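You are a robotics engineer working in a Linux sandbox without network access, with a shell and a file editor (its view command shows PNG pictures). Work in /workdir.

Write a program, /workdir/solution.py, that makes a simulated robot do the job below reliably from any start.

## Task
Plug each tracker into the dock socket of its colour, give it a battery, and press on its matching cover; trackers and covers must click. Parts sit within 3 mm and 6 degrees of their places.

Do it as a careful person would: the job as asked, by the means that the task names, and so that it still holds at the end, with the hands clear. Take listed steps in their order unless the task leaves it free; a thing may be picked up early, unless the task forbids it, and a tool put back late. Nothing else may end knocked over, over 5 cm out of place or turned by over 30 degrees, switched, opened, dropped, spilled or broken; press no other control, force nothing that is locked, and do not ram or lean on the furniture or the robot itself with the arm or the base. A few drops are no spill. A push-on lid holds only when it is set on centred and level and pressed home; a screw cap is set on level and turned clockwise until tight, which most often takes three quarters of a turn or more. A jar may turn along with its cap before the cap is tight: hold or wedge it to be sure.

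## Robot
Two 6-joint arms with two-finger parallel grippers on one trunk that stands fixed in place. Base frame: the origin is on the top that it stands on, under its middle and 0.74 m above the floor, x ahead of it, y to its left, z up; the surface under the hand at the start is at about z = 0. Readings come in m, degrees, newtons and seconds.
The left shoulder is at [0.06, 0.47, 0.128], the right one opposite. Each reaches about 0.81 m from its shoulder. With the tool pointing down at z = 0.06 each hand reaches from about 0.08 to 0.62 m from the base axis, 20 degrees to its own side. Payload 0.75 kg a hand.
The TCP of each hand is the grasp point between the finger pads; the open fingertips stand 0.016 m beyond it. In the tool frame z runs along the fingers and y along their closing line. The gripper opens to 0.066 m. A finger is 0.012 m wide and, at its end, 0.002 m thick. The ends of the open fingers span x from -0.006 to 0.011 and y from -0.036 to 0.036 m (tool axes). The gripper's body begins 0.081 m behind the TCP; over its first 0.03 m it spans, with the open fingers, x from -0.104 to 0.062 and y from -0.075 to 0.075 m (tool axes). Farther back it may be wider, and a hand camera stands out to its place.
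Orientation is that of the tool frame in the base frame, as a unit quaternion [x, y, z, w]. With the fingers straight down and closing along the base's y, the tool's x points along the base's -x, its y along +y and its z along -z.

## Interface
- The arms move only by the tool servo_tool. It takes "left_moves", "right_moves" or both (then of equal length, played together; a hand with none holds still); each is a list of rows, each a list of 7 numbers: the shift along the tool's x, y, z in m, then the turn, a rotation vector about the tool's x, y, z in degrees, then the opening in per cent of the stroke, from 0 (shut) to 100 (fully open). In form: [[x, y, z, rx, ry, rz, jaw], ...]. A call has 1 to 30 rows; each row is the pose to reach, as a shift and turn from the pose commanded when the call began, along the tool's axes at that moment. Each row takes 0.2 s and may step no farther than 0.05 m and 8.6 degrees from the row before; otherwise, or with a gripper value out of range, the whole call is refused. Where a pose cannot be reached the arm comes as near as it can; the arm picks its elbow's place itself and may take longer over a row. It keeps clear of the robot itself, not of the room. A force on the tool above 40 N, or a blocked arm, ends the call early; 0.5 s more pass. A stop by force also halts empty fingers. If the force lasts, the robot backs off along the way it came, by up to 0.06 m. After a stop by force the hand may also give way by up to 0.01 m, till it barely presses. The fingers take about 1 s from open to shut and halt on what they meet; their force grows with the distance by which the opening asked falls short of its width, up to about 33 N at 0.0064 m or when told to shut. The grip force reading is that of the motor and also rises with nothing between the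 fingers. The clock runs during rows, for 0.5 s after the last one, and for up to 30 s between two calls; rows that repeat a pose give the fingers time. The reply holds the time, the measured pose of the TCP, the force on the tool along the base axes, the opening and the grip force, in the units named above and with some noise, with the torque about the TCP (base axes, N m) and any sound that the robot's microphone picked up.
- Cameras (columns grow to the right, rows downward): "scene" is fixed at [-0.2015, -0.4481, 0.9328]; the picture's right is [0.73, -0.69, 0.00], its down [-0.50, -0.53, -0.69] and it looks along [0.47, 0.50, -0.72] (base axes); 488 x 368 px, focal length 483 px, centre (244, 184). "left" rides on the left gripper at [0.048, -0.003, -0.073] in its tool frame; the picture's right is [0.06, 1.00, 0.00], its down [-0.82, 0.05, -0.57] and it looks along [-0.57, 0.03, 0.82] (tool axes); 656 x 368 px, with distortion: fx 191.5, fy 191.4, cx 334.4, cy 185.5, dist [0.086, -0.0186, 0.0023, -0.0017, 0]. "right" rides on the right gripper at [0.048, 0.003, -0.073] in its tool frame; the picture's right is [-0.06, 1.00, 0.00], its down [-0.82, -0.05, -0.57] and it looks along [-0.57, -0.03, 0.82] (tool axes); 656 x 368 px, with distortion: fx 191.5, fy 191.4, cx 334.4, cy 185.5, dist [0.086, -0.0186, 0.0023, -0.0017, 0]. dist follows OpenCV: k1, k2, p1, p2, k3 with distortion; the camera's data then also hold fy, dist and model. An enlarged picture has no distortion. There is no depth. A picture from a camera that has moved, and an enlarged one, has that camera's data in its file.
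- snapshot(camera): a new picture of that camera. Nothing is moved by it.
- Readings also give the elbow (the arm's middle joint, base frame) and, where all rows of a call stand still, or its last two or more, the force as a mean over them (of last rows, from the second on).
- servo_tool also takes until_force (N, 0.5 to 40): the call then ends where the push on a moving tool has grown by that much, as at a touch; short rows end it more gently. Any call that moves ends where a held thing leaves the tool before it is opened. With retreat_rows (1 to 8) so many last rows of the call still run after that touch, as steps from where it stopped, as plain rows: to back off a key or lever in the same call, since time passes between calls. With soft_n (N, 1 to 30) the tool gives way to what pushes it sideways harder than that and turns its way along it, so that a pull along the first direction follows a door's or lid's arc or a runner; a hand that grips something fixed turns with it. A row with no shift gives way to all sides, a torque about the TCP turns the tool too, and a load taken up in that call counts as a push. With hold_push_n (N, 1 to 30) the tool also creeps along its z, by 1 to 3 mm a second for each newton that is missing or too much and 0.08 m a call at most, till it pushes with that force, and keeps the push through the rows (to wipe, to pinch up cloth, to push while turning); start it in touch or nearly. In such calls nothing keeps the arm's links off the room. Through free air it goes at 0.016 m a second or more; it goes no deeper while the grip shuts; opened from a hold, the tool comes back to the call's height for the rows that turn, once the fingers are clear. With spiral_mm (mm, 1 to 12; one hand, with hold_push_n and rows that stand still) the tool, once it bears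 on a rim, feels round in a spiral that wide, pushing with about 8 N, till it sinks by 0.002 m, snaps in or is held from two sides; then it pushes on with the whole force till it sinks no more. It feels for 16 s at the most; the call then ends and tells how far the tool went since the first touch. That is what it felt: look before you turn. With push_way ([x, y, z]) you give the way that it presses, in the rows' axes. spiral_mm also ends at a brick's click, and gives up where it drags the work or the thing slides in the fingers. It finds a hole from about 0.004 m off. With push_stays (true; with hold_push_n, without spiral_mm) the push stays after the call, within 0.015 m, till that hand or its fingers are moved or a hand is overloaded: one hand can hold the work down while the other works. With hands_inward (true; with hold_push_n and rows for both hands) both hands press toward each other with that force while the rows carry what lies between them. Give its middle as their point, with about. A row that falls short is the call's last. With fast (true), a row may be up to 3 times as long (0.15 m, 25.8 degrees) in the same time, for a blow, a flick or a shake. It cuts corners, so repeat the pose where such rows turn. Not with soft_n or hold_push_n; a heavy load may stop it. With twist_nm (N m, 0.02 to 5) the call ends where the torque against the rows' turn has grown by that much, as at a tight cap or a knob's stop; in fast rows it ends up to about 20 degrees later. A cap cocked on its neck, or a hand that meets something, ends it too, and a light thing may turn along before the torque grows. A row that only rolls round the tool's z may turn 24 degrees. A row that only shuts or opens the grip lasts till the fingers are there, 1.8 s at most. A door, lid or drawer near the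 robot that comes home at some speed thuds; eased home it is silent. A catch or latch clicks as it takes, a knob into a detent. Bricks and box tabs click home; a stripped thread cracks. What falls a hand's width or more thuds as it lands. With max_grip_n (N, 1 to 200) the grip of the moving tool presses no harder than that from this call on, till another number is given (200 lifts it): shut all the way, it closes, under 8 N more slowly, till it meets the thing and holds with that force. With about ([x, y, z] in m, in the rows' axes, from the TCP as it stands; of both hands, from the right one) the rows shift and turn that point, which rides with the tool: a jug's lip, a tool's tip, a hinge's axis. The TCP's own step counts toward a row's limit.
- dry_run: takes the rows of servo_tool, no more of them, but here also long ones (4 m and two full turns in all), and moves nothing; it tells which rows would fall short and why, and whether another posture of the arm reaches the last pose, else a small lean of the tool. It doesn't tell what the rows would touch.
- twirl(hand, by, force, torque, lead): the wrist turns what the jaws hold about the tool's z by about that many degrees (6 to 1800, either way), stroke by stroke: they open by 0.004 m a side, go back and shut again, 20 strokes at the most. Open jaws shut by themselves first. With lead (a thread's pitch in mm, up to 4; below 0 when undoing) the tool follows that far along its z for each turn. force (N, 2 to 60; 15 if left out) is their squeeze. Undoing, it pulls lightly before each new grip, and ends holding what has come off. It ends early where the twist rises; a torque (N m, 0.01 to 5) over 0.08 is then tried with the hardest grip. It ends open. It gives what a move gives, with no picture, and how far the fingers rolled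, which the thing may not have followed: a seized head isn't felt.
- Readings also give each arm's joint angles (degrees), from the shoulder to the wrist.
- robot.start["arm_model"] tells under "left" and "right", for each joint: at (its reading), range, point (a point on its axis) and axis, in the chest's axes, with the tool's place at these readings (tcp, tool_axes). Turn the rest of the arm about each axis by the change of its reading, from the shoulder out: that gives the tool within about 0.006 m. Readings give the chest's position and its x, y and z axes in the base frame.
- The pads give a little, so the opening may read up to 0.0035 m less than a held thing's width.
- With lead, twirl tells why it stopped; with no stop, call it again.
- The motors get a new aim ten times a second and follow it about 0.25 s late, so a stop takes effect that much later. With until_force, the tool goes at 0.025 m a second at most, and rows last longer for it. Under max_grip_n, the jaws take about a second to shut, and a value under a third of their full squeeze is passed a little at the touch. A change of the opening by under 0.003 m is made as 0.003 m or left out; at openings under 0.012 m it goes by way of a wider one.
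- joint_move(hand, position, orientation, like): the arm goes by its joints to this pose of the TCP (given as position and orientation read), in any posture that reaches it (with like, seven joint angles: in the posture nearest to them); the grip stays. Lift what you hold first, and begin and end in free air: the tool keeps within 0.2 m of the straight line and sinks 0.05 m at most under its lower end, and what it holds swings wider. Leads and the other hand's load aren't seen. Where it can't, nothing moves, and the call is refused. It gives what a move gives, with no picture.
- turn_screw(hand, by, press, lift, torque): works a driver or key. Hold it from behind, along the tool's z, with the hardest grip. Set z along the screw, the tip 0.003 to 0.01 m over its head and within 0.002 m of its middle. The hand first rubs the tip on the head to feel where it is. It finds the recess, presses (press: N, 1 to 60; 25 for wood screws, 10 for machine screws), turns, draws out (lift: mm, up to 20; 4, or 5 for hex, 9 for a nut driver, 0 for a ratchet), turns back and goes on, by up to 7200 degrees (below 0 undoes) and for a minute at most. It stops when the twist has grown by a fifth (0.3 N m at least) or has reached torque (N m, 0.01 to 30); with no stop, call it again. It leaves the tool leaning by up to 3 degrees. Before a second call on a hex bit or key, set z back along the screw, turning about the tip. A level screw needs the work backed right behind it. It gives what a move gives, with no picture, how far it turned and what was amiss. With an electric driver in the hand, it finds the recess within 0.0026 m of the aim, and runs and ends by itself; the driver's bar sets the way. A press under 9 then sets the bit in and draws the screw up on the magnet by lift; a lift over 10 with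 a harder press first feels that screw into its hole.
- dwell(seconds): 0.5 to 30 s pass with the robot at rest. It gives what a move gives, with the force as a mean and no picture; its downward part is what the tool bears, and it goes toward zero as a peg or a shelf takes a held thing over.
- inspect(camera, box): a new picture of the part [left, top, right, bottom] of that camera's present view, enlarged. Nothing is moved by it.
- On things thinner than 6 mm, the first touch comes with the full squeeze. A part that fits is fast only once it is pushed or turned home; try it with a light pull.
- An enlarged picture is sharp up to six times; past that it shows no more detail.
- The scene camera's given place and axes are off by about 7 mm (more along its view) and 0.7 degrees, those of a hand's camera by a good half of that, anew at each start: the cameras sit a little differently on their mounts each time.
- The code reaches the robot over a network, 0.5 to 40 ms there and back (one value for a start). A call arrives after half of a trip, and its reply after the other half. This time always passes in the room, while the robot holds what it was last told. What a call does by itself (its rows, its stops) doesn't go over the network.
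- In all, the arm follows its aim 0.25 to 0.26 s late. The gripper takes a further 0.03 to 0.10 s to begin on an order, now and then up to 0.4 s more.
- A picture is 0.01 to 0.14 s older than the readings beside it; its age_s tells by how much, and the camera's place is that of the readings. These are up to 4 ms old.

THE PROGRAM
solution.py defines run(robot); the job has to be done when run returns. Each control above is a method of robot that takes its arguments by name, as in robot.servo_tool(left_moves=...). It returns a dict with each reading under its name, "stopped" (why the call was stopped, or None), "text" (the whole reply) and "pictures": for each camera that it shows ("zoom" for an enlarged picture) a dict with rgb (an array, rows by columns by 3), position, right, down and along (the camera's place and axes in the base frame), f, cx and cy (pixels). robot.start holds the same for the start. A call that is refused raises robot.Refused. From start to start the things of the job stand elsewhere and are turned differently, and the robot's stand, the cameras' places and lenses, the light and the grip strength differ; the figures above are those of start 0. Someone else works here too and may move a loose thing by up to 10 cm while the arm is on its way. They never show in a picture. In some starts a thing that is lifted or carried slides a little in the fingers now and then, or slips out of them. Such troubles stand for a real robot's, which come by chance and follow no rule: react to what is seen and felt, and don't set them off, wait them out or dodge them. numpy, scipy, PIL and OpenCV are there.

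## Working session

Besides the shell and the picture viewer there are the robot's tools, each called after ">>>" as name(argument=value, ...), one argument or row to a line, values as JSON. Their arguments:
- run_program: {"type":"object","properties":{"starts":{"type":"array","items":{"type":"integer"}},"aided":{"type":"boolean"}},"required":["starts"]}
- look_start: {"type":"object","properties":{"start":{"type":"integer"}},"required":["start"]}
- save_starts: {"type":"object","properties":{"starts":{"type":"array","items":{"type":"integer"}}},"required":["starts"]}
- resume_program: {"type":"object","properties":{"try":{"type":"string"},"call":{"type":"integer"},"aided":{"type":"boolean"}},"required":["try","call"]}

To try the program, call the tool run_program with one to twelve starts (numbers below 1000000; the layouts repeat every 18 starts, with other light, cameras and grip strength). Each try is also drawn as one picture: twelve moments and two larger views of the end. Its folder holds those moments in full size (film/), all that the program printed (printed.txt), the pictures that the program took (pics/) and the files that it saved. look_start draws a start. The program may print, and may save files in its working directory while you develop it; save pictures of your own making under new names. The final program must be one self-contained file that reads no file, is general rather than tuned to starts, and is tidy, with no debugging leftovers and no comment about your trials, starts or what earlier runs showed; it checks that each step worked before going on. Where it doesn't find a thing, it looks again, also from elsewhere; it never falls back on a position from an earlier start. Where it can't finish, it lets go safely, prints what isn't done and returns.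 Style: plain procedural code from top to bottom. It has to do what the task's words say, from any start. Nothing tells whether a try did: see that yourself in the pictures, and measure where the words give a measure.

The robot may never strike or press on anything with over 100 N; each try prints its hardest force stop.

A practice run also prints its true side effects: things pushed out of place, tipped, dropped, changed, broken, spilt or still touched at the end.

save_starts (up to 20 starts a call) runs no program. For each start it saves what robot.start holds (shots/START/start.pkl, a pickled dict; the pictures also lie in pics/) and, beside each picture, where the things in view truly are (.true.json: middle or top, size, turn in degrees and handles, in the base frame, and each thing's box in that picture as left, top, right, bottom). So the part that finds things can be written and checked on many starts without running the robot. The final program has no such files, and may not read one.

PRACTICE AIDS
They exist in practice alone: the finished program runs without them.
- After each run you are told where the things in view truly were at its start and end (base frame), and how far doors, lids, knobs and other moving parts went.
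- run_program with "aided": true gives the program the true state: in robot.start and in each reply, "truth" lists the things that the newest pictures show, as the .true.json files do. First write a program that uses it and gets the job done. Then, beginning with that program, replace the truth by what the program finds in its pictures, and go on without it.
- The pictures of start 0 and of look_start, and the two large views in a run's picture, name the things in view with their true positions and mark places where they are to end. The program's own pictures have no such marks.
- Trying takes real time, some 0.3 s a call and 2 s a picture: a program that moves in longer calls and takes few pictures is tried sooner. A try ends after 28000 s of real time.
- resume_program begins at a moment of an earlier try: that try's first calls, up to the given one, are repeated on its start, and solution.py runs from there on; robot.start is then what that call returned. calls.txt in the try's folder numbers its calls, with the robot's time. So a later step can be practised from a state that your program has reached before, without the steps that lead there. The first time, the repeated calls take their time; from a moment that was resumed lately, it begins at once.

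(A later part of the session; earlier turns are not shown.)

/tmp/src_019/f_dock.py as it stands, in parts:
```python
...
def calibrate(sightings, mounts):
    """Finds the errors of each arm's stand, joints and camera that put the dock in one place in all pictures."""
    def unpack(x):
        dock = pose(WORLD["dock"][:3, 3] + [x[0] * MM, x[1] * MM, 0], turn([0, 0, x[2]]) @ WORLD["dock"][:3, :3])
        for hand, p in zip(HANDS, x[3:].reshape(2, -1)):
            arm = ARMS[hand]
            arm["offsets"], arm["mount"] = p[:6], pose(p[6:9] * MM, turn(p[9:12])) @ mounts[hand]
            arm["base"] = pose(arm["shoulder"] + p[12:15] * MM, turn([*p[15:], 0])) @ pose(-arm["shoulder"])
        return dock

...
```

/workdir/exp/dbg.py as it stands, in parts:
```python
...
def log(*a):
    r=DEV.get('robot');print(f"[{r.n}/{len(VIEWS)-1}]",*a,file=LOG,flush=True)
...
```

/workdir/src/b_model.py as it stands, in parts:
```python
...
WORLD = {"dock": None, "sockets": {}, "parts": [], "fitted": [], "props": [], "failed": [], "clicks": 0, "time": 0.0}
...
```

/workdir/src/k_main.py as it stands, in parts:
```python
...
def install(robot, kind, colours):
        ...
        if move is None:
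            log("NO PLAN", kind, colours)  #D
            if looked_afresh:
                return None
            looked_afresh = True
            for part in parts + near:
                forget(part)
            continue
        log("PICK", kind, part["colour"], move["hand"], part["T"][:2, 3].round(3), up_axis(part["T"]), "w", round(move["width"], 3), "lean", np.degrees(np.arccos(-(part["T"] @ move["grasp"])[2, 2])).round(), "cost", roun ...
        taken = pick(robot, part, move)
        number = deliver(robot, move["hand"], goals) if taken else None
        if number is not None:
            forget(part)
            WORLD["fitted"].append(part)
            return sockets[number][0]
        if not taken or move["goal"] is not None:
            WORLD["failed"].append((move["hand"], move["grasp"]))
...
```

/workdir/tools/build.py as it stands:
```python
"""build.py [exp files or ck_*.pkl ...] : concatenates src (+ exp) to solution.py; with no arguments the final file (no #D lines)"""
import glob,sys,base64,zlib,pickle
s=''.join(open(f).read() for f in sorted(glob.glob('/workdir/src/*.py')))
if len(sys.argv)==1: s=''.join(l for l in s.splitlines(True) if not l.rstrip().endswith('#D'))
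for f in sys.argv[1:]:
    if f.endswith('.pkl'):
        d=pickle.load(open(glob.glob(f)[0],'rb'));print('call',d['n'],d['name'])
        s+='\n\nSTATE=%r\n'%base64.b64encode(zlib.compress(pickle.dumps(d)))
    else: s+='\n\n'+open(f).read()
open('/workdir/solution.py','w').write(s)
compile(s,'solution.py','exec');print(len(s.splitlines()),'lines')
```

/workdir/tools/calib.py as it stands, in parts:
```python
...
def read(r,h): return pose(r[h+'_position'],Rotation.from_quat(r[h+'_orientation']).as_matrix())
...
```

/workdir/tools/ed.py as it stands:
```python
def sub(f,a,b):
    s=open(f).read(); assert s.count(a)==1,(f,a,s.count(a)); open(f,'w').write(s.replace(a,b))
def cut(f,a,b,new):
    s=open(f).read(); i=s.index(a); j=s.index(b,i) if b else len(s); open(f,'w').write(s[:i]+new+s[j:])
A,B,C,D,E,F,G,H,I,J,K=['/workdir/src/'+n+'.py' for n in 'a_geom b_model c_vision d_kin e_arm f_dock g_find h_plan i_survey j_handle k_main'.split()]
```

```bash
cd /workdir && grep -hv '#D$' src/f_dock.py src/g_find.py
```

```text
# ---------------------------------------------------------------- the dock and the calibration

def patches(view, paint, hidden=None):
    """Outlines of the patches of one paint in a picture."""
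    mask = likeness(view["rgb"], paint) > 0.5
    if hidden is not None:
        mask &= ~hidden
    outlines = cv2.findContours(mask.astype(np.uint8), cv2.RETR_EXTERNAL, cv2.CHAIN_APPROX_NONE)[0]
    return [outline[:, 0] for outline in outlines if len(outline) > 12]


def find_dock(view):
    """Three coloured frames in a row give the dock's pose and the places of its sockets."""
    middles = []
    for colour in COLOURS:
        boxes = [cv2.minAreaRect(on_level(view, outline, DOCK_TOP)[:, :2].astype(np.float32))
                 for outline in patches(view, colour)]
        middles.append([middle for middle, size, _ in boxes if 0.035 < min(size) and 0.05 < max(size) < 0.095])
    best, found = 0.02, None
    for three in itertools.product(*middles):
        three = np.array(three)
        centre = three.mean(0)
        axis = np.linalg.svd(three - centre)[2][0]
        axis *= np.sign(axis[0] * centre[1] - axis[1] * centre[0])
        places = (np.argsort(np.argsort(three @ axis)) - 1) * SOCKET_PITCH
        miss = length(centre + places[:, None] * axis - three)
        if miss < best:
            heading = np.degrees(np.arctan2(axis[1], axis[0]))
            best, found = miss, (pose([*centre, DOCK_TOP], turn([0, 0, heading])), dict(zip(COLOURS, places)))
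    return found


def measure_mount(robot, hand):
    """Finds how the camera sits on the hand from where it sees the fingertips."""
    arm = ARMS[hand]
    view = look(robot, hand, apply(tool(hand), [(0, -0.05, 0.02), (0, 0.05, 0.02), (0, 0, -0.02)]), 0.008)
    view["fingers"] = []
    tries = [fit(view, view["tool"], finger_solids(arm["width"], "dark"), reach=0.006, slack=(0.005, 0.3),
                 start=view["tool"] @ pose([x, y, 0])) for x, y in ((0, 0), (0.005, 0), (-0.005, 0), (0, 0.004), (0, -0.004))]
    T, agree, count = max(tries, key=lambda t: t[1] * t[2])
    return (inverse(T) @ view["T"], agree) if count > 60 else (arm["mount"], 0.0)


def sight_dock(view):
    """The corners of the frames and their pixels, where the dock can be fitted to this picture."""
    solids = dock_solids(WORLD["sockets"])
    starts = [WORLD["dock"]] + [found[0] for found in [find_dock(view)] if found]
    T, agree, count = max((fit(view, start, solids, reach=0.012, slack=(0.03, 6.0)) for start in starts),
                          key=lambda t: t[1] * t[2])
    if agree < 0.6 or count < 120:
        return None
    corners = np.vstack([s["corners"][4:] for s in solids[1::2]])
    pixels = project(view, apply(T, corners))
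    free = inside(view, pixels) & (first_hit(view["fingers"], view["T"][:3, 3], rays_of(view, pixels))[0] < 0)
    return corners[free], pixels[free]


def calibrate(sightings, mounts):
    """Finds the errors of each arm's stand, joints and camera that put the dock in one place in all pictures."""
    def unpack(x):
        dock = pose(WORLD["dock"][:3, 3] + [x[0] * MM, x[1] * MM, 0], turn([0, 0, x[2]]) @ WORLD["dock"][:3, :3])
        for hand, p in zip(HANDS, x[3:].reshape(2, -1)):
            arm = ARMS[hand]
            arm["offsets"], arm["mount"] = p[:6], pose(p[6:9] * MM, turn(p[9:12])) @ mounts[hand]
            arm["base"] = pose(arm["shoulder"] + p[12:15] * MM, turn([*p[15:], 0])) @ pose(-arm["shoulder"])
        return dock

    def misses(x):
        dock = unpack(x)
        out = [x / spread]
        for hand, view, corners, pixels in sightings:
            camera = placed(hand, view["joints"]) @ ARMS[hand]["mount"]
            out.append((project({**view, "T": camera}, apply(dock, corners)) - pixels).ravel() / view["f"] / 0.002)
        return np.concatenate(out)

    spread = np.array([30, 30, 6] + [2, 2, 2, 3, 3, 2, 0.6, 0.4, 0.8, 0.3, 0.3, 0.3, 4, 4, 2, 0.4, 0.4] * 2, float)
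    result = least_squares(misses, np.zeros(len(spread)), max_nfev=8)
    WORLD["dock"] = unpack(result.x)
    return float(np.sqrt(np.mean(result.fun[len(spread):] ** 2)))


def aimed(point, distance, lean, towards, roll):
    """A tool pose that points at a place from a distance, leaning towards a compass direction."""
    R = turn([0, 0, towards]) @ turn([0, lean, 0]) @ turn([0, 0, roll - towards]) @ turn([0, 180, 0])
    return pose(np.asarray(point) - distance * R[:, 2], R)


def bearing(hand, point):
    """The compass direction from a place to the hand's shoulder."""
    way = ARMS[hand]["shoulder"] - point
    return float(np.degrees(np.arctan2(way[1], way[0])))


def dock_views(hand):
    """Tool poses that show the dock from near and far, with the wrist turned many ways."""
    centre = WORLD["dock"][:3, 3]
    home, side = bearing(hand, centre), np.sign(ARMS[hand]["shoulder"][1])
    views = [aimed(centre, distance, lean, home + side * aside, 180 + home + side * roll)
             for distance, lean, aside, roll in ((0.19, 30, 10, 45), (0.15, 22, 20, 135), (0.24, 45, 25, -30), (0.15, 20, 10, -120))]
    return views + [aimed(centre + [-0.02, 0.24 * side, 0.11], 0, 40, 90 * side, -85 * side),
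                    aimed(centre + [0.08, 0.33 * side, 0.14], 0, 0, 0, -100 * side)]


# ---------------------------------------------------------------- finding things

def fixtures():
    return [(WORLD["dock"], dock_solids(WORLD["sockets"]))] + [(prop["T"], prop["solids"]) for prop in WORLD["props"]]


def bodies(without=None):
    """Everything that is known to be there, as poses and solids."""
    return fixtures() + [(part["T"], solids_of(part)) for part in WORLD["parts"] + WORLD["fitted"] if part is not without]


def expected(view, things, rays):
    """The paints that these things show along the rays, and how far away they are."""
    things = list(things) + view["fingers"]
    which, _, depth = first_hit(things, view["T"][:3, 3], rays)
    return np.array([s["paint"] for _, solids in things for s in solids] + ["table"])[which], depth


def on_table(points):
    return (points[..., 0] > -0.02) & (points[..., 0] < 0.7) & (np.abs(points[..., 1]) < 0.6)


def measure_tint(view):
    """The gains that take a camera's colour cast out, judged by the table."""
    rgb = view["rgb"][::4, ::4].reshape(-1, 3) + 6.0
    rgb = rgb[(likeness(rgb - 6.0, "table") > 0.2) & (rgb[:, 1] > 70)]
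    if len(rgb) < 500:
        return np.ones(3)
    return np.exp(np.clip(np.median(np.log(rgb[:, 1:2] / rgb), axis=0) - [0.18, 0, 0.145], -0.12, 0.12))


def find_props(views):
    """Finds the leaflet and the holders as pale patches where no picture shows the table."""
    cell = 0.004
    xs, ys = np.arange(0.0, 0.76, cell), np.arange(-0.62, 0.62, cell)
    cells = np.stack(np.meshgrid(xs, ys, [0.0], indexing="ij"), -1)[:, :, 0]
    table, pale = np.zeros((2, len(xs), len(ys)), np.float32)
    for view in views:
        pixels, rays = project(view, cells), (cells - view["T"][:3, 3]).reshape(-1, 3)
        seen = (expected(view, fixtures()[:1], rays)[0] == "table") & (-rays[:, 2] > 0.45 * np.linalg.norm(rays, axis=1))
        seen = seen.reshape(table.shape) & inside(view, pixels, 2)
        rgb = colours_at(view, pixels)
        table, pale = np.maximum(table, seen * likeness(rgb, "table")), np.maximum(pale, seen * likeness(rgb, "grey"))
    props = []
    for solids in prop_solids():
        half = solids[0]["corners"].max(0)[:2]
        span = np.arange(-int(length(half) / cell) - 5, int(length(half) / cell) + 6) * cell
        window, best = np.stack(np.meshgrid(span, span, indexing="ij"), -1), (0.7, None)
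        for yaw in range(-180, 0, 3):
            beyond = (np.abs(window @ turn([0, 0, yaw])[:2, :2]) - half).max(-1)
            body, ring = (beyond < 0).astype(np.float32), ((beyond > 0) & (beyond < 0.02)).astype(np.float32)
            score = cv2.filter2D(pale * (1 - table) - 2 * table, -1, body / body.sum(), borderType=cv2.BORDER_CONSTANT)
            score += cv2.filter2D(table, -1, ring / ring.sum(), borderType=cv2.BORDER_CONSTANT)
            if score.max() > best[0]:
                best = score.max(), pose(cells.reshape(-1, 3)[score.argmax()], turn([0, 0, yaw]))
        if best[1] is not None:
            slack = ((0.01, 0.01, 0.0002), (0.05, 0.05, 3.0))
            fits = [fit(view, best[1], solids, fixtures()[:1], 0.01, slack) for view in views]
            T, agree, count = max(fits, key=lambda f: f[1] ** 2 * f[2])
            props.append({"T": T if agree > 0.4 else best[1], "solids": solids})
            pale[(np.abs(apply(inverse(best[1]), cells)[..., :2]) < half + 0.01).all(-1)] = 0
    return props


def kinds_left(colour):
    """The kinds of loose part that a patch of this colour can still be."""
    taken = [part["kind"] for part in WORLD["fitted"] + [arm["held"] for arm in ARMS.values()] if part and part["colour"] == colour]
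    if colour == "yellow":
        return ["battery"] * (len(taken) < len(COLOURS))
    return [kind for kind in ("tracker", "cover") if kind not in taken]


def strangers(view):
    """Places and colours of coloured patches that nothing known explains."""
    found, eye = [], view["T"][:3, 3]
    screens = [(prop["T"], prop["solids"]) for prop in WORLD["props"] if prop["solids"][0]["corners"][:, 2].max() > 0.1]
    screens += [(arm["held"]["T"], [block(32, 21, -18, 38, "hidden")]) for arm in ARMS.values() if arm["held"]]
    for colour in filter(kinds_left, COLOURS + ("yellow",)):
        pixels = np.argwhere(likeness(view["rgb"], colour) > 0.5)[:, ::-1]
        ground = on_level(view, pixels, 0.02)
        pixels, ground = pixels[on_table(ground)], ground[on_table(ground)]
        for shift in np.array([(0, 0, 0), (1, 0, 1), (-1, 0, 1), (0, 1, -1), (0, -1, -1)]) * 0.004:
            fresh = ~np.isin(expected(view, bodies(), ground + shift - eye)[0], (colour, "hidden", "slot"))
            fresh &= first_hit(screens, eye, ground + shift - eye)[0] < 0
            pixels, ground = pixels[fresh], ground[fresh]
        mask = np.zeros(view["rgb"].shape[:2], np.uint8)
        mask[pixels[:, 1], pixels[:, 0]] = 1
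        _, _, stats, middles = cv2.connectedComponentsWithStats(mask)
        for area, middle in zip(stats[1:, cv2.CC_STAT_AREA], middles[1:]):
            ray = rays_of(view, middle)
            depth = min(first_hit(fixtures(), eye, ray[None])[2][0], -eye[2] / ray[2])
            if area > 6 and area * (depth / view["f"]) ** 2 > (0.006 if colour == "yellow" else 0.011) ** 2:
                found.append((eye + ray * (depth + 0.02 / ray[2]), colour))
    return found


def evidence(view, point, colour, cell, without):
    """Rays round a point, and for each of a part's paints how much better it fits there than what is known."""
    eye = view["T"][:3, 3]
    distance = length(point - eye)
    axes = swing(UP, (point - eye) / distance)
    steps = np.arange(-round(0.06 / cell), round(0.06 / cell) + 1) * cell / distance
    rays = np.stack(np.meshgrid(steps, steps, [1.0]), -1)[:, :, 0] @ axes.T
    pixels = project(view, eye + rays)
    rgb = colours_at(view, pixels)
    paints, depth = (x.reshape(rays.shape[:2]) for x in expected(view, bodies(without), rays.reshape(-1, 3)))
    seen = inside(view, pixels) & (depth > distance - 0.012) & (paints != "hidden")
    shows = {paint: likeness(rgb, paint) for paint in (colour, "dark", "light", "shell")}
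    known = 1 - shows[colour] - likeness(rgb, "plain")
    shows["slot"], shows["shell"] = shows["dark"] + shows[colour], shows["shell"] * (1 - 0.15 * known)
    for paint in set(paints.ravel()) - {"table", "hidden"}:
        shown = shows[paint] if paint in shows else likeness(rgb, "plain" if paint == "grey" else paint)
        known = np.where(paints == paint, shown, known)
    gains = {paint: ((shown * (4 if paint == "light" else 1) - known) * seen).astype(np.float32) for paint, shown in shows.items()}
    gains["shell"] = np.minimum(gains["shell"], 0.3)
    return {"eye": eye, "rays": rays, "seen": seen, "depth": depth, "shows": shows, "gains": gains}


def drawn(T, solids, eye, rays, screen=np.inf):
    """The paints that a model shows along the rays, where it is nearer than the screen."""
    which, _, depth = (x.reshape(rays.shape[:2]) for x in first_hit([(T, solids)], eye, rays.reshape(-1, 3)))
    return np.array([s["paint"] for s in solids] + [""])[np.where(depth < screen, which, -1)]


def weigh(view, part, guess, found, others, **options):
    """Fits a part to a picture; tells how much it explains there and whether that can be trusted."""
    solids = solids_of(part)
    T, agree, _ = fit(view, guess, solids, others, **options)
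    paints = drawn(T, solids, found["eye"], found["rays"], found["depth"] + 0.002)
    masks = {paint: (paints == paint) & found["seen"] for paint in found["gains"]}
    area = max(sum(mask.sum() for mask in masks.values()), 1)
    gain = sum(found["gains"][paint][mask].sum() for paint, mask in masks.items())
    right = sum(found["shows"][paint][mask].sum() for paint, mask in masks.items()) / area
    return {"kind": part["kind"], "colour": part["colour"], "T": T, "merit": gain * (1 + 0.2 * agree), "agree": agree,
            "right": right, "visible": area / max((paints != "").sum(), 1),
            "sound": gain > 0.1 * area and (right > 0.75 and agree > 0.4 or right > 0.55 and agree > 0.7)}


def quality(trial):
    return trial["merit"] + 0.5 * trial["agree"] * abs(trial["merit"])


def or_tilted(view, level, guesses, found, others):
    """Keeps a level fit unless a tilted part, as on a rim or against an edge, explains the picture clearly better."""
    if level["agree"] > 0.75 or level["merit"] < 0:
        return level
    tries = []
    for guess, (x, y) in itertools.product(guesses, ((0, 0), (14, 0), (-14, 0), (0, 14), (0, -14), (24, 24), (24, -24), (-24, 24), (-24, -24))):
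        T = pose(middle_of(guess) + UP * 0.0002 * np.hypot(x, y), turn([x, y, 0])) @ pose(-middle_of(guess)) @ guess["T"]
        tries.append(weigh(view, guess, T, found, others, reach=0.007, slack=(0.012, 12.0)))
    best = max(tries, key=quality)
    return best if best["merit"] > 1.05 * level["merit"] and best["agree"] > max(level["agree"] + 0.15, 0.6) else level


def rest_poses(coarse, point, colour):
    """The best matches among all the ways in which a part of this colour can rest near a point."""
    rays, eye, matches = coarse["rays"][12:-12, 12:-12], coarse["eye"], []
    level = max(point[2] + 0.1 - first_hit(fixtures(), point + UP * 0.1, -UP[None])[2][0], 0.0)
    for kind in kinds_left(colour):
        for up in [(0, 0, 1), (0, 0, -1), (0, 1, 0), (1, 0, 0)] + [(0, -1, 0), (-1, 0, 0)] * (kind == "tracker"):
            lying, turns = resting(kind, up), []
            height = level + middle_of({"kind": kind, "colour": colour, "T": lying})[2] - eye[2]
            place = (point - eye) * height / (point - eye)[2]
            for yaw in range(0, 180 if kind != "tracker" and up[2] else 360, 15):
                T = pose([*(eye + place)[:2], level], turn([0, 0, yaw])) @ lying
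                paints = drawn(T, part_solids(kind, colour), eye, rays)
                score = sum(cv2.matchTemplate(gain, (paints == paint).astype(np.float32), cv2.TM_CCORR)
                            for paint, gain in coarse["gains"].items() if (paints == paint).any())
                ray = coarse["rays"][tuple(np.add(np.unravel_index(score.argmax(), score.shape), len(rays) // 2))]
                turns.append((score.max(), {"kind": kind, "colour": colour, "T": shifted(T, ray * height / ray[2] - place)}))
            matches += sorted(turns, key=lambda match: -match[0])[:2]
    return [part for _, part in sorted(matches, key=lambda match: -match[0])[:7]]


def alike(a, b):
    """Tells whether two findings are the same part in the same pose."""
    way, angle = apart(a["T"], b["T"])
    return a["kind"] == b["kind"] and way < 0.012 and angle < 10


def recognise(view, point, colour, known=None):
    """The part that best explains the picture round a point, or None; a known part there is kept in case of doubt."""
    coarse, fine = (evidence(view, point, colour, cell, known) for cell in (0.002, 0.001))
    others, guesses = bodies(known), rest_poses(coarse, point, colour) + ([known] if known else [])
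    found = [weigh(view, guess, guess["T"], fine, others, reach=0.005, slack=((0.02, 0.02, 0.002), (0.5, 0.5, 15.0))) for guess in guesses]
    for part in found:
        if known and part["kind"] == known["kind"]:
            if part["kind"] != "tracker" and apart(part["T"] @ spin(z=180), known["T"])[1] < 90:
                part["T"] = part["T"] @ spin(z=180)
            part["merit"] *= 1.06 if alike(part, known) else 1.0
    ranked = sorted(found, key=lambda part: -part["merit"])
    kept = known and found[-1]["sound"] and found[-1]["agree"] > ranked[0]["agree"] + 0.15
    best = or_tilted(view, found[-1] if kept else ranked[0], ranked[:2] + guesses[-1:] * bool(known), fine, others)
    return best if best["sound"] and best["visible"] > 0.6 else None
```

```bash
cd /workdir && grep -hv '#D$' src/h_plan.py src/i_survey.py
```

```text
# ---------------------------------------------------------------- keeping clear

def box_round(T, corners, margin=0.0):
    low, high = np.min(corners, axis=0), np.max(corners, axis=0)
    return T @ pose((low + high) / 2), (high - low) / 2 + margin


def obstacles(without=None):
    """Boxes round everything on the table, and the bounds of the work space."""
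    boxes = [box_round(np.eye(4), [(-0.3, -0.035, 0), (0.025, 0.035, 0.6)]), box_round(np.eye(4), [(-0.06, -0.06, 0), (0.06, 0.06, 0.06)]),
             box_round(np.eye(4), [(0.71, -1, 0), (1, 1, 1)]), box_round(np.eye(4), [(-0.4, -1, 0), (-0.16, 1, 1)]),
             box_round(np.eye(4), [(-1, 0.67, 0), (1, 1, 1)]), box_round(np.eye(4), [(-1, -1, 0), (1, -0.67, 1)])]
    if WORLD["dock"] is not None:
        boxes += [box_round(WORLD["dock"], [(-0.135, -0.05, -DOCK_TOP), (0.135, 0.05, 0)]),
                  box_round(WORLD["dock"], [(-0.158, -0.012, -DOCK_TOP), (0.158, 0.012, 0.006 - DOCK_TOP)])]
    for arm in ARMS.values():
        boxes += [box_round(pose(arm["shoulder"] * [1, 1, 0], turn([0, 0, a])), [(-0.1, -0.042, 0), (0.1, 0.042, 0.03)]) for a in (0, 45, 90, 135)]
        boxes.append(box_round(pose(arm["shoulder"] * [1, 1, 0]), [(-0.065, -0.065, 0), (0.065, 0.065, 0.17)]))
    for prop in WORLD["props"]:
        corners = prop["solids"][0]["corners"]
        low, top = corners[corners[:, 1].argmin()], corners[corners[:, 2].argmax()]
        if top[2] < 0.1:
            boxes.append(box_round(prop["T"], corners))
        else:
            face = prop["T"] @ pose(low * [0, 1, 0], swing(UP, (top - low) * [0, 1, 1]))
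            boxes.append(box_round(face, [(low[0], 0, 0), (-low[0], 0.05, length((top - low)[1:]))], 0.004))
            boxes.append(box_round(prop["T"], corners * [1, 1, 0] + UP * 0.003))
    for part in WORLD["parts"] + WORLD["fitted"]:
        if part is not without:
            boxes.append(box_round(part["T"], corners_of(part)))
    return boxes


def distance_to(boxes, points, radii=0.0):
    """The gap between balls and the nearest box."""
    gap = np.full(points.shape[:-1], 0.1)
    flat = points.reshape(-1, 3)
    low, high = flat.min(0) - 0.12, flat.max(0) + 0.12
    for T, half in boxes:
        span = np.abs(T[:3, :3]) @ half
        if (T[:3, 3] + span > low).all() and (T[:3, 3] - span < high).all():
            outside = np.abs((points - T[:3, 3]) @ T[:3, :3]) - half
            gap = np.minimum(gap, np.linalg.norm(np.maximum(outside, 0), axis=-1) + np.minimum(outside.max(-1), 0) - radii)
    return gap


def grid(low, high, step):
    axes = [np.linspace(a, b, 1 + int(np.ceil((b - a) / step))) for a, b in zip(low, high)]
    return np.stack(np.meshgrid(*axes), -1).reshape(-1, len(axes))


@functools.lru_cache
def hand_balls(width):
    """Balls (x, y, z, radius) that fill the hand, in the tool frame."""
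    balls = []
    for finger in finger_solids(width)[::2]:
        tip, root = finger["corners"][:4], finger["corners"][4:]
        for share in (0, 0.12, 0.26, 0.42, 0.6, 0.8, 1):
            ring = tip + share * (root - tip)
            balls += [(*p, 0) for p in (*ring, ring[2:].mean(0))]
    body = [((-26, -69, -105), (24, 69, -75)), ((-98, -17, -130), (-44, 17, -87)), ((42, -15, -104), (56, 15, -77))]
    body += [((-16, y - 10, -55), (14, y + 10, -55)) for y in (-width / MM / 2 - 20, width / MM / 2 + 20)]
    for low, high in body:
        balls += [(*p * MM, 0.012) for p in grid(low, high, 22)]
    return np.array(balls + [(0, 0, z, 0.045) for z in (-0.14, -0.17, -0.2)])


def clearance(hand, postures, width, boxes, held=None):
    """For each posture, how far the hand, the forearm and a held part stay from the boxes, and from the table."""
    arm, T = ARMS[hand], placed(hand, postures)
    balls = hand_balls(round(width, 3))
    wrist = len(balls) - 1
    if held is not None:
        corners = corners_of(held)
        points = apply(held["grip"], grid(corners.min(0), corners.max(0), 0.02))
        balls = np.vstack([balls, np.column_stack([points, np.zeros(len(points))])])
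    points = balls[:, :3] @ np.swapaxes(T[:, :3, :3], 1, 2) + T[:, None, :3, 3]
    fore = (axis_turns(2, arm["sign"] * postures[:, 0]) @ axis_turns(1, postures[:, 1] + postures[:, 2]))[:, None, :, 2]
    points = np.concatenate([points, points[:, wrist, None] - fore * np.linspace(0.05, 0.3, 6)[:, None]], axis=1)
    radii = np.concatenate([balls[:, 3], np.full(6, 0.04)])
    return distance_to(boxes, points, radii).min(1), (points[..., 2] - radii).min(1)


def strain(hand, q, margin=4.0):
    """The cost of postures: none in the middle of the joints' ranges, infinite at their ends."""
    low, high = ARMS[hand]["range"].T
    low = np.maximum(low, [-50, -50, 20, -110, 12, -175])
    high = np.minimum(high, [125, 70, 165, 110, 126, 175])
    room = np.minimum(q - low, high - q) / [2, 1, 1.5, 2, 1, 1]
    return np.where(room.min(-1) > margin, (np.maximum(14 - room, 0) ** 2).sum(-1) / 100, np.inf)


def crowding(hand, T):
    """The cost of a tool pose near the foot of its own arm, where the robot holds the hand off."""
    balls = hand_balls(0.066)
    points = apply(forward(hand, posture(hand, T)), balls[:, :3]) - ARMS[hand]["shoulder"] * [1, 1, 0]
    return 250 * max(0.14 - (np.linalg.norm(points, axis=1) - balls[:, 3]).min(), 0.0)


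def tucked(q):
    return np.array([q[0], -26, 118, 0, 88, q[5]])


def route(hand, start, goal):
    """Joint angles through which the arm gets to the goal clear of everything, or None."""
    arm = ARMS[hand]
    boxes = obstacles(arm["held"])

    def gaps(*stops):
        dense = np.vstack([stops[0]] + [joint_path(hand, a, b, 0.02) for a, b in zip(stops, stops[1:])])
        return np.minimum(*clearance(hand, dense, max(arm["width"], arm["jaw"] * 0.00066), boxes, arm["held"]))

    def exits(q, floor):
        raised = [q + [0, -a, b, 0, a - b, 0] for a, b in ((6, 0), (12, 0), (20, 8), (30, 22))]
        raised = [np.minimum(p, arm["range"][:, 1] - 5) for p in raised]
        ways = [[p] for p in raised] + [[raised[1], tucked(q)], [raised[0], tucked(q)], [tucked(q)]]
        return [([], 1.0)] + [(stops, leeway(gaps(q, *stops), [0], floor)) for stops in ways]

    def leeway(gap, ends, floor):
        return 1.0 if gap.min() > max(gap[ends].min() - 0.003, floor) else gap.min()

    def detour(pair):
        (out, _), (back, _) = pair
        return sum(start[1] - q[1] for q in out) + sum(goal[1] - q[1] for q in back) + 100 * (max(len(out), len(back)) > 1)

    pairs, middles = sorted(itertools.product(exits(start, -np.inf), exits(goal, -0.008)), key=detour), {}
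    for need in (0.035, 0.02, 0.008, 0.0):
        for number, ((out, room_out), (back, room_back)) in enumerate(pairs):
            if min(room_out, room_back) > min(need, 0.02):
                if number not in middles:
                    gap = gaps(([start] + out)[-1], ([goal] + back)[-1])
                    middles[number] = leeway(gap, [0, -1], -0.008) if len(gap) < 4 else gap.min()
                if middles[number] > need:
                    return out + back[::-1] + [goal]
    return None


def travel(robot, hand, goal):
    """Takes the arm to these joint angles; tells whether it got there."""
    if not ARMS[hand]["sure"]:
        renew_aim(robot, hand)
    stops, home = route(hand, angles(hand), goal), tucked(np.zeros(6))
    if stops is None:
        legs = route(hand, angles(hand), home), route(hand, home, goal)
        stops = legs[0] + legs[1] if all(legs) else None
    if stops is None:
        return False
    path = []
    for a, b in zip([angles(hand)] + stops, stops):
        path += list(joint_path(hand, a, b)) + [b]
    return command(robot, hand, path[:-1], rest=2)


# ---------------------------------------------------------------- planning the moves of a part

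TIP = np.array([0.0033, 0.0, 0.016])
HOVER = 0.05


@functools.lru_cache
def grasps_of(kind):
    """Tool poses in a part's frame, each with the part's width between the fingers and a fee for a poor hold."""
    corners, body = corners_of({"kind": kind, "colour": None}), part_solids(kind, None)[0]["corners"]
    found = []
    for closing, side, quarter, angle in itertools.product(range(3), (1, -1), range(4), (-40, -30, -20, -10, 0, 10, 20, 30, 40, 45)):
        y = side * np.eye(3)[closing]
        z = turn(y * (90 * quarter + angle)) @ np.eye(3)[closing - 1]
        R = np.column_stack([np.cross(y, z), y, z])
        middle = body.mean(0)
        middle[closing] = (corners[:, closing].min() + corners[:, closing].max()) / 2
        skin = (np.ptp(body, axis=0) / 2 / np.maximum(np.abs(z), 1e-6)).min()
        depth = min(skin + 0.004, 0.018)
        if kind == "battery":
            depth = 0.016 if z[2] < -0.85 else min(skin + 0.0025 * np.cos(np.radians(2 * angle)), 0.018)
        for deep, fee in [(depth, 0.0)] + [(0.008, 1.0)] * bool(abs(angle) <= 20 and depth > 0.01):
            tip = middle + z * (deep - skin)
            found.append((pose(tip - R @ TIP, R), np.ptp(corners[:, closing]), fee + (0.0, 0.2, 0.8)[closing]))
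    return [np.array(column) for column in zip(*found)]


def best_opening(hand, T, width, boxes):
    """The opening with which the fingers go down to this pose best, and their clearance."""
    column = posture(hand, np.array([shifted(T, UP * z) for z in (0, 0.4 * HOVER, HOVER)]))
    for spare in (0.016, 0.011, 0.007):
        gap = clearance(hand, column, min(width + spare, 0.066), boxes)[0].min()
        if gap > 0.003:
            break
    return min(width + spare, 0.066), gap - (0.016 - spare) / 4


def free_spots(boxes):
    """Well spread places on the table with room round them."""
    points = grid((0.12, -0.42, 0.01), (0.5, 0.42, 0.01), 0.02)
    room = np.minimum(distance_to(boxes, points), 0.085)
    spots = []
    for k in np.argsort(np.abs(points[:, 1]) * 0.01 - room):
        if room[k] > 0.042 and all(length(points[k, :2] - p[:2]) > 0.05 for p, _ in spots):
            spots.append((points[k] * [1, 1, 0], (0.085 - room[k]) * 15))
    return spots


def plan(part, goals, holder=None, direct=True):
    """The cheapest way for a part to one of its goals, by way of places on the table if need be.

    Gives the cost and the first move: the hand, the grasp, its width, where the part goes and the goal's number.
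    With a holder, the part is in that hand already.
    """
    boxes = obstacles(part)
    grasps, widths, holds = grasps_of(part["kind"])
    in_hand = len(grasps)
    if holder:
        grasps = np.concatenate([grasps, [inverse(part["grip"])]])
        widths, holds = np.append(widths, part["width"]), np.append(holds, 0)
    ups = {(0, 0, 1), up_axis(part["T"])} | ({(0, 1, 0)} if up_axis(part["T"]) == (0, 0, -1) else set())
    places, fees = list(goals) + [part["T"]], [0.0] * (len(goals) + 1)
    for (point, fee), up in itertools.product(free_spots(boxes), ups):
        lying = resting(part["kind"], up)
        places += [pose(point, turn([0, 0, yaw])) @ lying for yaw in range(0, 360, 30)]
        fees += [2.5 + fee] * 12
    places, fees, start = np.array(places), np.array(fees), len(goals)

    lean = np.degrees(np.arccos(np.clip(-places[:, 2, :3] @ grasps[:, :3, 2].T, -1, 1)))
    askew = np.abs(places[:, 2, :3] @ grasps[:, :3, 1].T)
    usable = (lean < 56) & (askew < 0.45)
    usable[:start] &= lean[:start] < np.where(np.arange(len(grasps)) == in_hand, 33, 25)
    price = (lean / 45) ** 2 + holds
    price[:start] += (lean[:start] / 14) ** 2 + {"tracker": 0.3, "battery": 2.0, "cover": 1.2}[part["kind"]] * np.abs(grasps[:, 1, 1])
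    cost = np.full((len(places), 2, len(grasps)), np.inf)
    balls = hand_balls(0.066)
    for g in np.flatnonzero(usable.any(0)):
        lowest = (places[:, 2, :3] @ apply(grasps[g], balls[:, :3]).T - balls[:, 3]).min(1) + places[:, 2, 3]
        usable[:, g] &= lowest > 0.001
        price[:, g] += np.maximum(0.006 - lowest, 0) * 100
    i, g = np.nonzero(usable)
    for h, hand in enumerate(HANDS):
        low = places[i] @ grasps[g]
        high = pose(UP * HOVER) @ low
        margin = np.where(g == in_hand, 0.5, 4.0)
        cost[i, h, g] = price[i, g] + np.maximum(*(strain(hand, posture(hand, T), margin) for T in (low, high)))
    for hand, grasp in WORLD["failed"]:
        cost[start, HANDS.index(hand)] += 2.0 * (np.abs(grasps - grasp).max((1, 2)) < 0.4)
    checked = np.zeros(cost.shape, bool)
    if holder:
        checked[start] = True
        cost[start], cost[:, 1 - HANDS.index(holder), in_hand] = np.inf, np.inf
        cost[start, HANDS.index(holder), in_hand] = 0
        cost[:start, :, in_hand] = 0.4 * cost[:start, :, in_hand] if direct else np.inf

    for _ in range(400):
        value = np.where(np.arange(len(places)) < start, 0.0, np.inf)
        for _ in range(4):
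            onward = cost + (value + fees)[:, None, None]
            onward[start] = np.inf
            through = cost + onward.min(0)
            value[start:] = through.reshape(len(places), -1).min(1)[start:]
        if not np.isfinite(value[start]):
            return None
        steps, here = [], start
        while here >= start and len(steps) < 8:
            h, g = np.unravel_index(through[here].argmin(), through[here].shape)
            steps += [(here, h, g), (int(onward[:, h, g].argmin()), h, g)]
            here = steps[-1][0]
        fresh = [step for step in steps if not checked[step]]
        if not fresh:
            target, h, g = steps[1]
            return {"cost": value[start], "hand": HANDS[h], "grasp": grasps[g], "width": widths[g],
                    "target": places[target], "goal": target if target < start else None, "steps": steps}
        for i, h, g in fresh:
            gap = best_opening(HANDS[h], shifted(places[i], UP * 0.01 * (i < start)) @ grasps[g], widths[g], boxes)[1]
            gap += 0.007 if g == in_hand and i < start else 0.0
            cost[i, h, g] += np.inf if gap < (-0.005 if i == start else 0.002) else (max(0.0, 0.014 - gap) / 0.008) ** 2
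            cost[i, h, g] += crowding(HANDS[h], places[i] @ grasps[g])
            checked[i, h, g] = True
    return None


# ---------------------------------------------------------------- getting to know the table

def stow(robot, hand):
    """Folds an arm away over its own side of the table."""
    goal = tucked(np.zeros(6))
    return np.abs(angles(hand) - goal).max() < 8 or travel(robot, hand, goal)


def visit(robot, hand, T):
    """Takes one hand to a pose while the other keeps out of the way."""
    goal = posture(hand, T)
    return np.isfinite(strain(hand, goal, 0.0)) and stow(robot, HANDS[hand == "left"]) and travel(robot, hand, goal)


def lookouts(hand):
    """Tool poses high over the hand's half of the table; the first three show all of it."""
    side = np.sign(ARMS[hand]["shoulder"][1])
    places = ((0.29, 0.12, -90), (0.30, 0.30, -90), (0.31, 0.48, -90), (0.15, 0.2, 0), (0.38, 0.2, -180), (0.38, 0.36, 0), (0.27, 0.3, 90))
    return [aimed([x, y * side, 0.27], 0, 0, 0, roll * side) for x, y, roll in places]


def set_up(robot):
    """Measures the cameras' colours and mounts, finds the dock and calibrates both arms on it."""
    mounts, sightings = {}, []
    for hand in HANDS:
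        best = (ARMS[hand]["mount"], 0.0)
        for number, T in enumerate(lookouts(hand)):
            if visit(robot, hand, T):
                view = look(robot, hand)
                ARMS[hand]["tint"] = ARMS[hand]["tint"] * measure_tint(view)
                if WORLD["dock"] is None:
                    WORLD["dock"], WORLD["sockets"] = find_dock(view) or (None, {})
                best = max(best, measure_mount(robot, hand), key=lambda found: found[1])
                if best[1] > 0.93 - 0.08 * number and WORLD["dock"] is not None:
                    break
        mounts[hand] = ARMS[hand]["mount"] = best[0]
    if WORLD["dock"] is None:
        return False
    for hand in HANDS:
        for T in dock_views(hand):
            if visit(robot, hand, T):
                view = look(robot, hand, apply(WORLD["dock"], grid((-0.12, -0.03, 0), (0.12, 0.03, 0), 1)), 0.03)
                seen = sight_dock(view)
                if seen is not None:
                    sightings.append((hand, view, *seen))
                    calibrate(sightings, mounts)
    return all(sum(sighting[0] == hand for sighting in sightings) >= 2 for hand in HANDS)


def forget(part):
    WORLD["parts"] = [other for other in WORLD["parts"] if other is not part]


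def notice(robot, hand, near=None):
    """Looks round from where the hand is and takes in the parts that are new there; tells whether there were any."""
    view = look(robot, hand) if near is None else look(robot, hand, near[None], 0.11)
    eye, news = view["T"][:3, 3], []
    for point, colour in strangers(view):
        steep = (eye - point)[2] > 0.5 * length(eye - point)
        if steep and not any(part["colour"] == colour and length(middle_of(part) - point) < 0.03 for part in news):
            loose = [part for part in WORLD["parts"] if part["colour"] == colour and part is not ARMS[hand]["held"]]
            known = next((part for part in loose if length(middle_of(part) - point) < 0.035), None)
            found = recognise(look(robot, hand, point[None], 0.06), point, colour, known)
            if found and not (known and alike(found, known)):
                forget(known)
                WORLD["parts"].append(found)
                news.append(found)
    return bool(news)


def loose_parts(kind, colour=None):
    return [part for part in WORLD["parts"] if part["kind"] == kind and (kind == "battery" or part["colour"] == colour)]


def search(robot, enough):
    """Goes from lookout to lookout until enough has been found."""
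    for numbers, hand in itertools.product((range(3), range(3, 7)), HANDS):
        for number in numbers:
            if enough():
                return True
            if visit(robot, hand, lookouts(hand)[number]):
                notice(robot, hand)
    return enough()


def survey(robot):
    """Finds the leaflet, the holders and the parts."""
    views = []
    for numbers in (range(3), range(3, 7)):
        if len(WORLD["props"]) < len(prop_solids()):
            for hand, number in itertools.product(HANDS, numbers):
                if visit(robot, hand, lookouts(hand)[number]):
                    views.append(look(robot, hand))
            WORLD["props"] = find_props(views)
    search(robot, lambda: len(loose_parts("battery")) >= 3
           and all(loose_parts(kind, colour) for kind in ("tracker", "cover") for colour in COLOURS))
```

```bash
cd /workdir && grep -n "#D" src/f_dock.py src/i_survey.py src/h_plan.py src/g_find.py | cut -c1-220; cat tools/sum.sh
```

```text
src/i_survey.py:36:                log("mount", hand, err(best[0], ARMS[hand]["camera"]).round(1), round(best[1], 2), ARMS[hand]["tint"], WORLD["dock"] is not None)  #D
src/i_survey.py:50:                log("dock view", hand, seen is not None and round(calibrate(sightings, mounts), 2))  #D
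src/h_plan.py:149:        log("  NO ROUTE", hand, angles(hand).round(), goal.round())  #D
src/g_find.py:63:            log("prop", T[:2, 3].round(3), turn_of(T)[2].round(), round(best[0], 2), round(agree, 2), count)  #D
src/g_find.py:155:    log("    tilted", brief(level), "|", brief(best), err(best["T"], level["T"]).round(1))  #D
src/g_find.py:198:    log("  recognise", brief(best), [round(p["merit"]) for p in found], err(best["T"], known["T"]).round(1) if known else "")  #D
src/g_find.py:199:    mark(view, best, others)  #D
#!/bin/bash
# sum.sh NNN : one line of event counts for each try of a run
for d in /workdir/runs/$1_*/; do f=$d/log.txt
c(){ grep -c "$1" $f; }
echo "$(basename $d) $(tail -1 $f | cut -c1-40) picks $(c PICK) stands $(c 'stands at') spiral $(c 'felt to') taps $(c ' tap ') lost $(c LOST) badgrasp $(c 'BAD GRASP') short $(c SHORT) noroute $(c 'NO ROUTE') noplan $(c 'NO PLAN') fstop $(c 'passed its limit') seated $(c '  seated') | $(tail -1 $d/printed.txt | cut -c1-50)"
done
```

```bash
cd /workdir && python3 - <<'EOF'
exec(open('/workdir/tools/ed.py').read())
sub(H,'''"goal": target if target < start else None, "steps": steps}''','''"goal": target if target < start else None}''')
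sub(K,''', "cost", round(move["cost"], 1), len(move["steps"]) // 2)''',''', "cost", round(move["cost"], 1))''')
sub(F,'''    result = least_squares(misses, np.zeros(len(spread)), max_nfev=8)
    WORLD["dock"] = unpack(result.x)
    return float(np.sqrt(np.mean(result.fun[len(spread):] ** 2)))
''','''    result = least_squares(misses, np.zeros(len(spread)), max_nfev=8)
    WORLD["dock"] = unpack(result.x)
    log("calibrated", round(float(np.sqrt(np.mean(result.fun[len(spread):] ** 2))), 2))  #D
''')
sub(I,'''log("dock view", hand, seen is not None and round(calibrate(sightings, mounts), 2))''','''log("dock view", hand, seen is not None)''')
EOF
sed -n 40,54p src/i_survey.py; python3 tools/build.py exp/dbg.py
```

```text
    if WORLD["dock"] is None:
        return False
    for hand in HANDS:
        for T in dock_views(hand):
            if visit(robot, hand, T):
                view = look(robot, hand, apply(WORLD["dock"], grid((-0.12, -0.03, 0), (0.12, 0.03, 0), 1)), 0.03)
                seen = sight_dock(view)
                if seen is not None:
                    sightings.append((hand, view, *seen))
                    calibrate(sightings, mounts)
                log("dock view", hand, seen is not None)  #D
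    return all(sum(sighting[0] == hand for sighting in sightings) >= 2 for hand in HANDS)


def forget(part):
1743 lines
```

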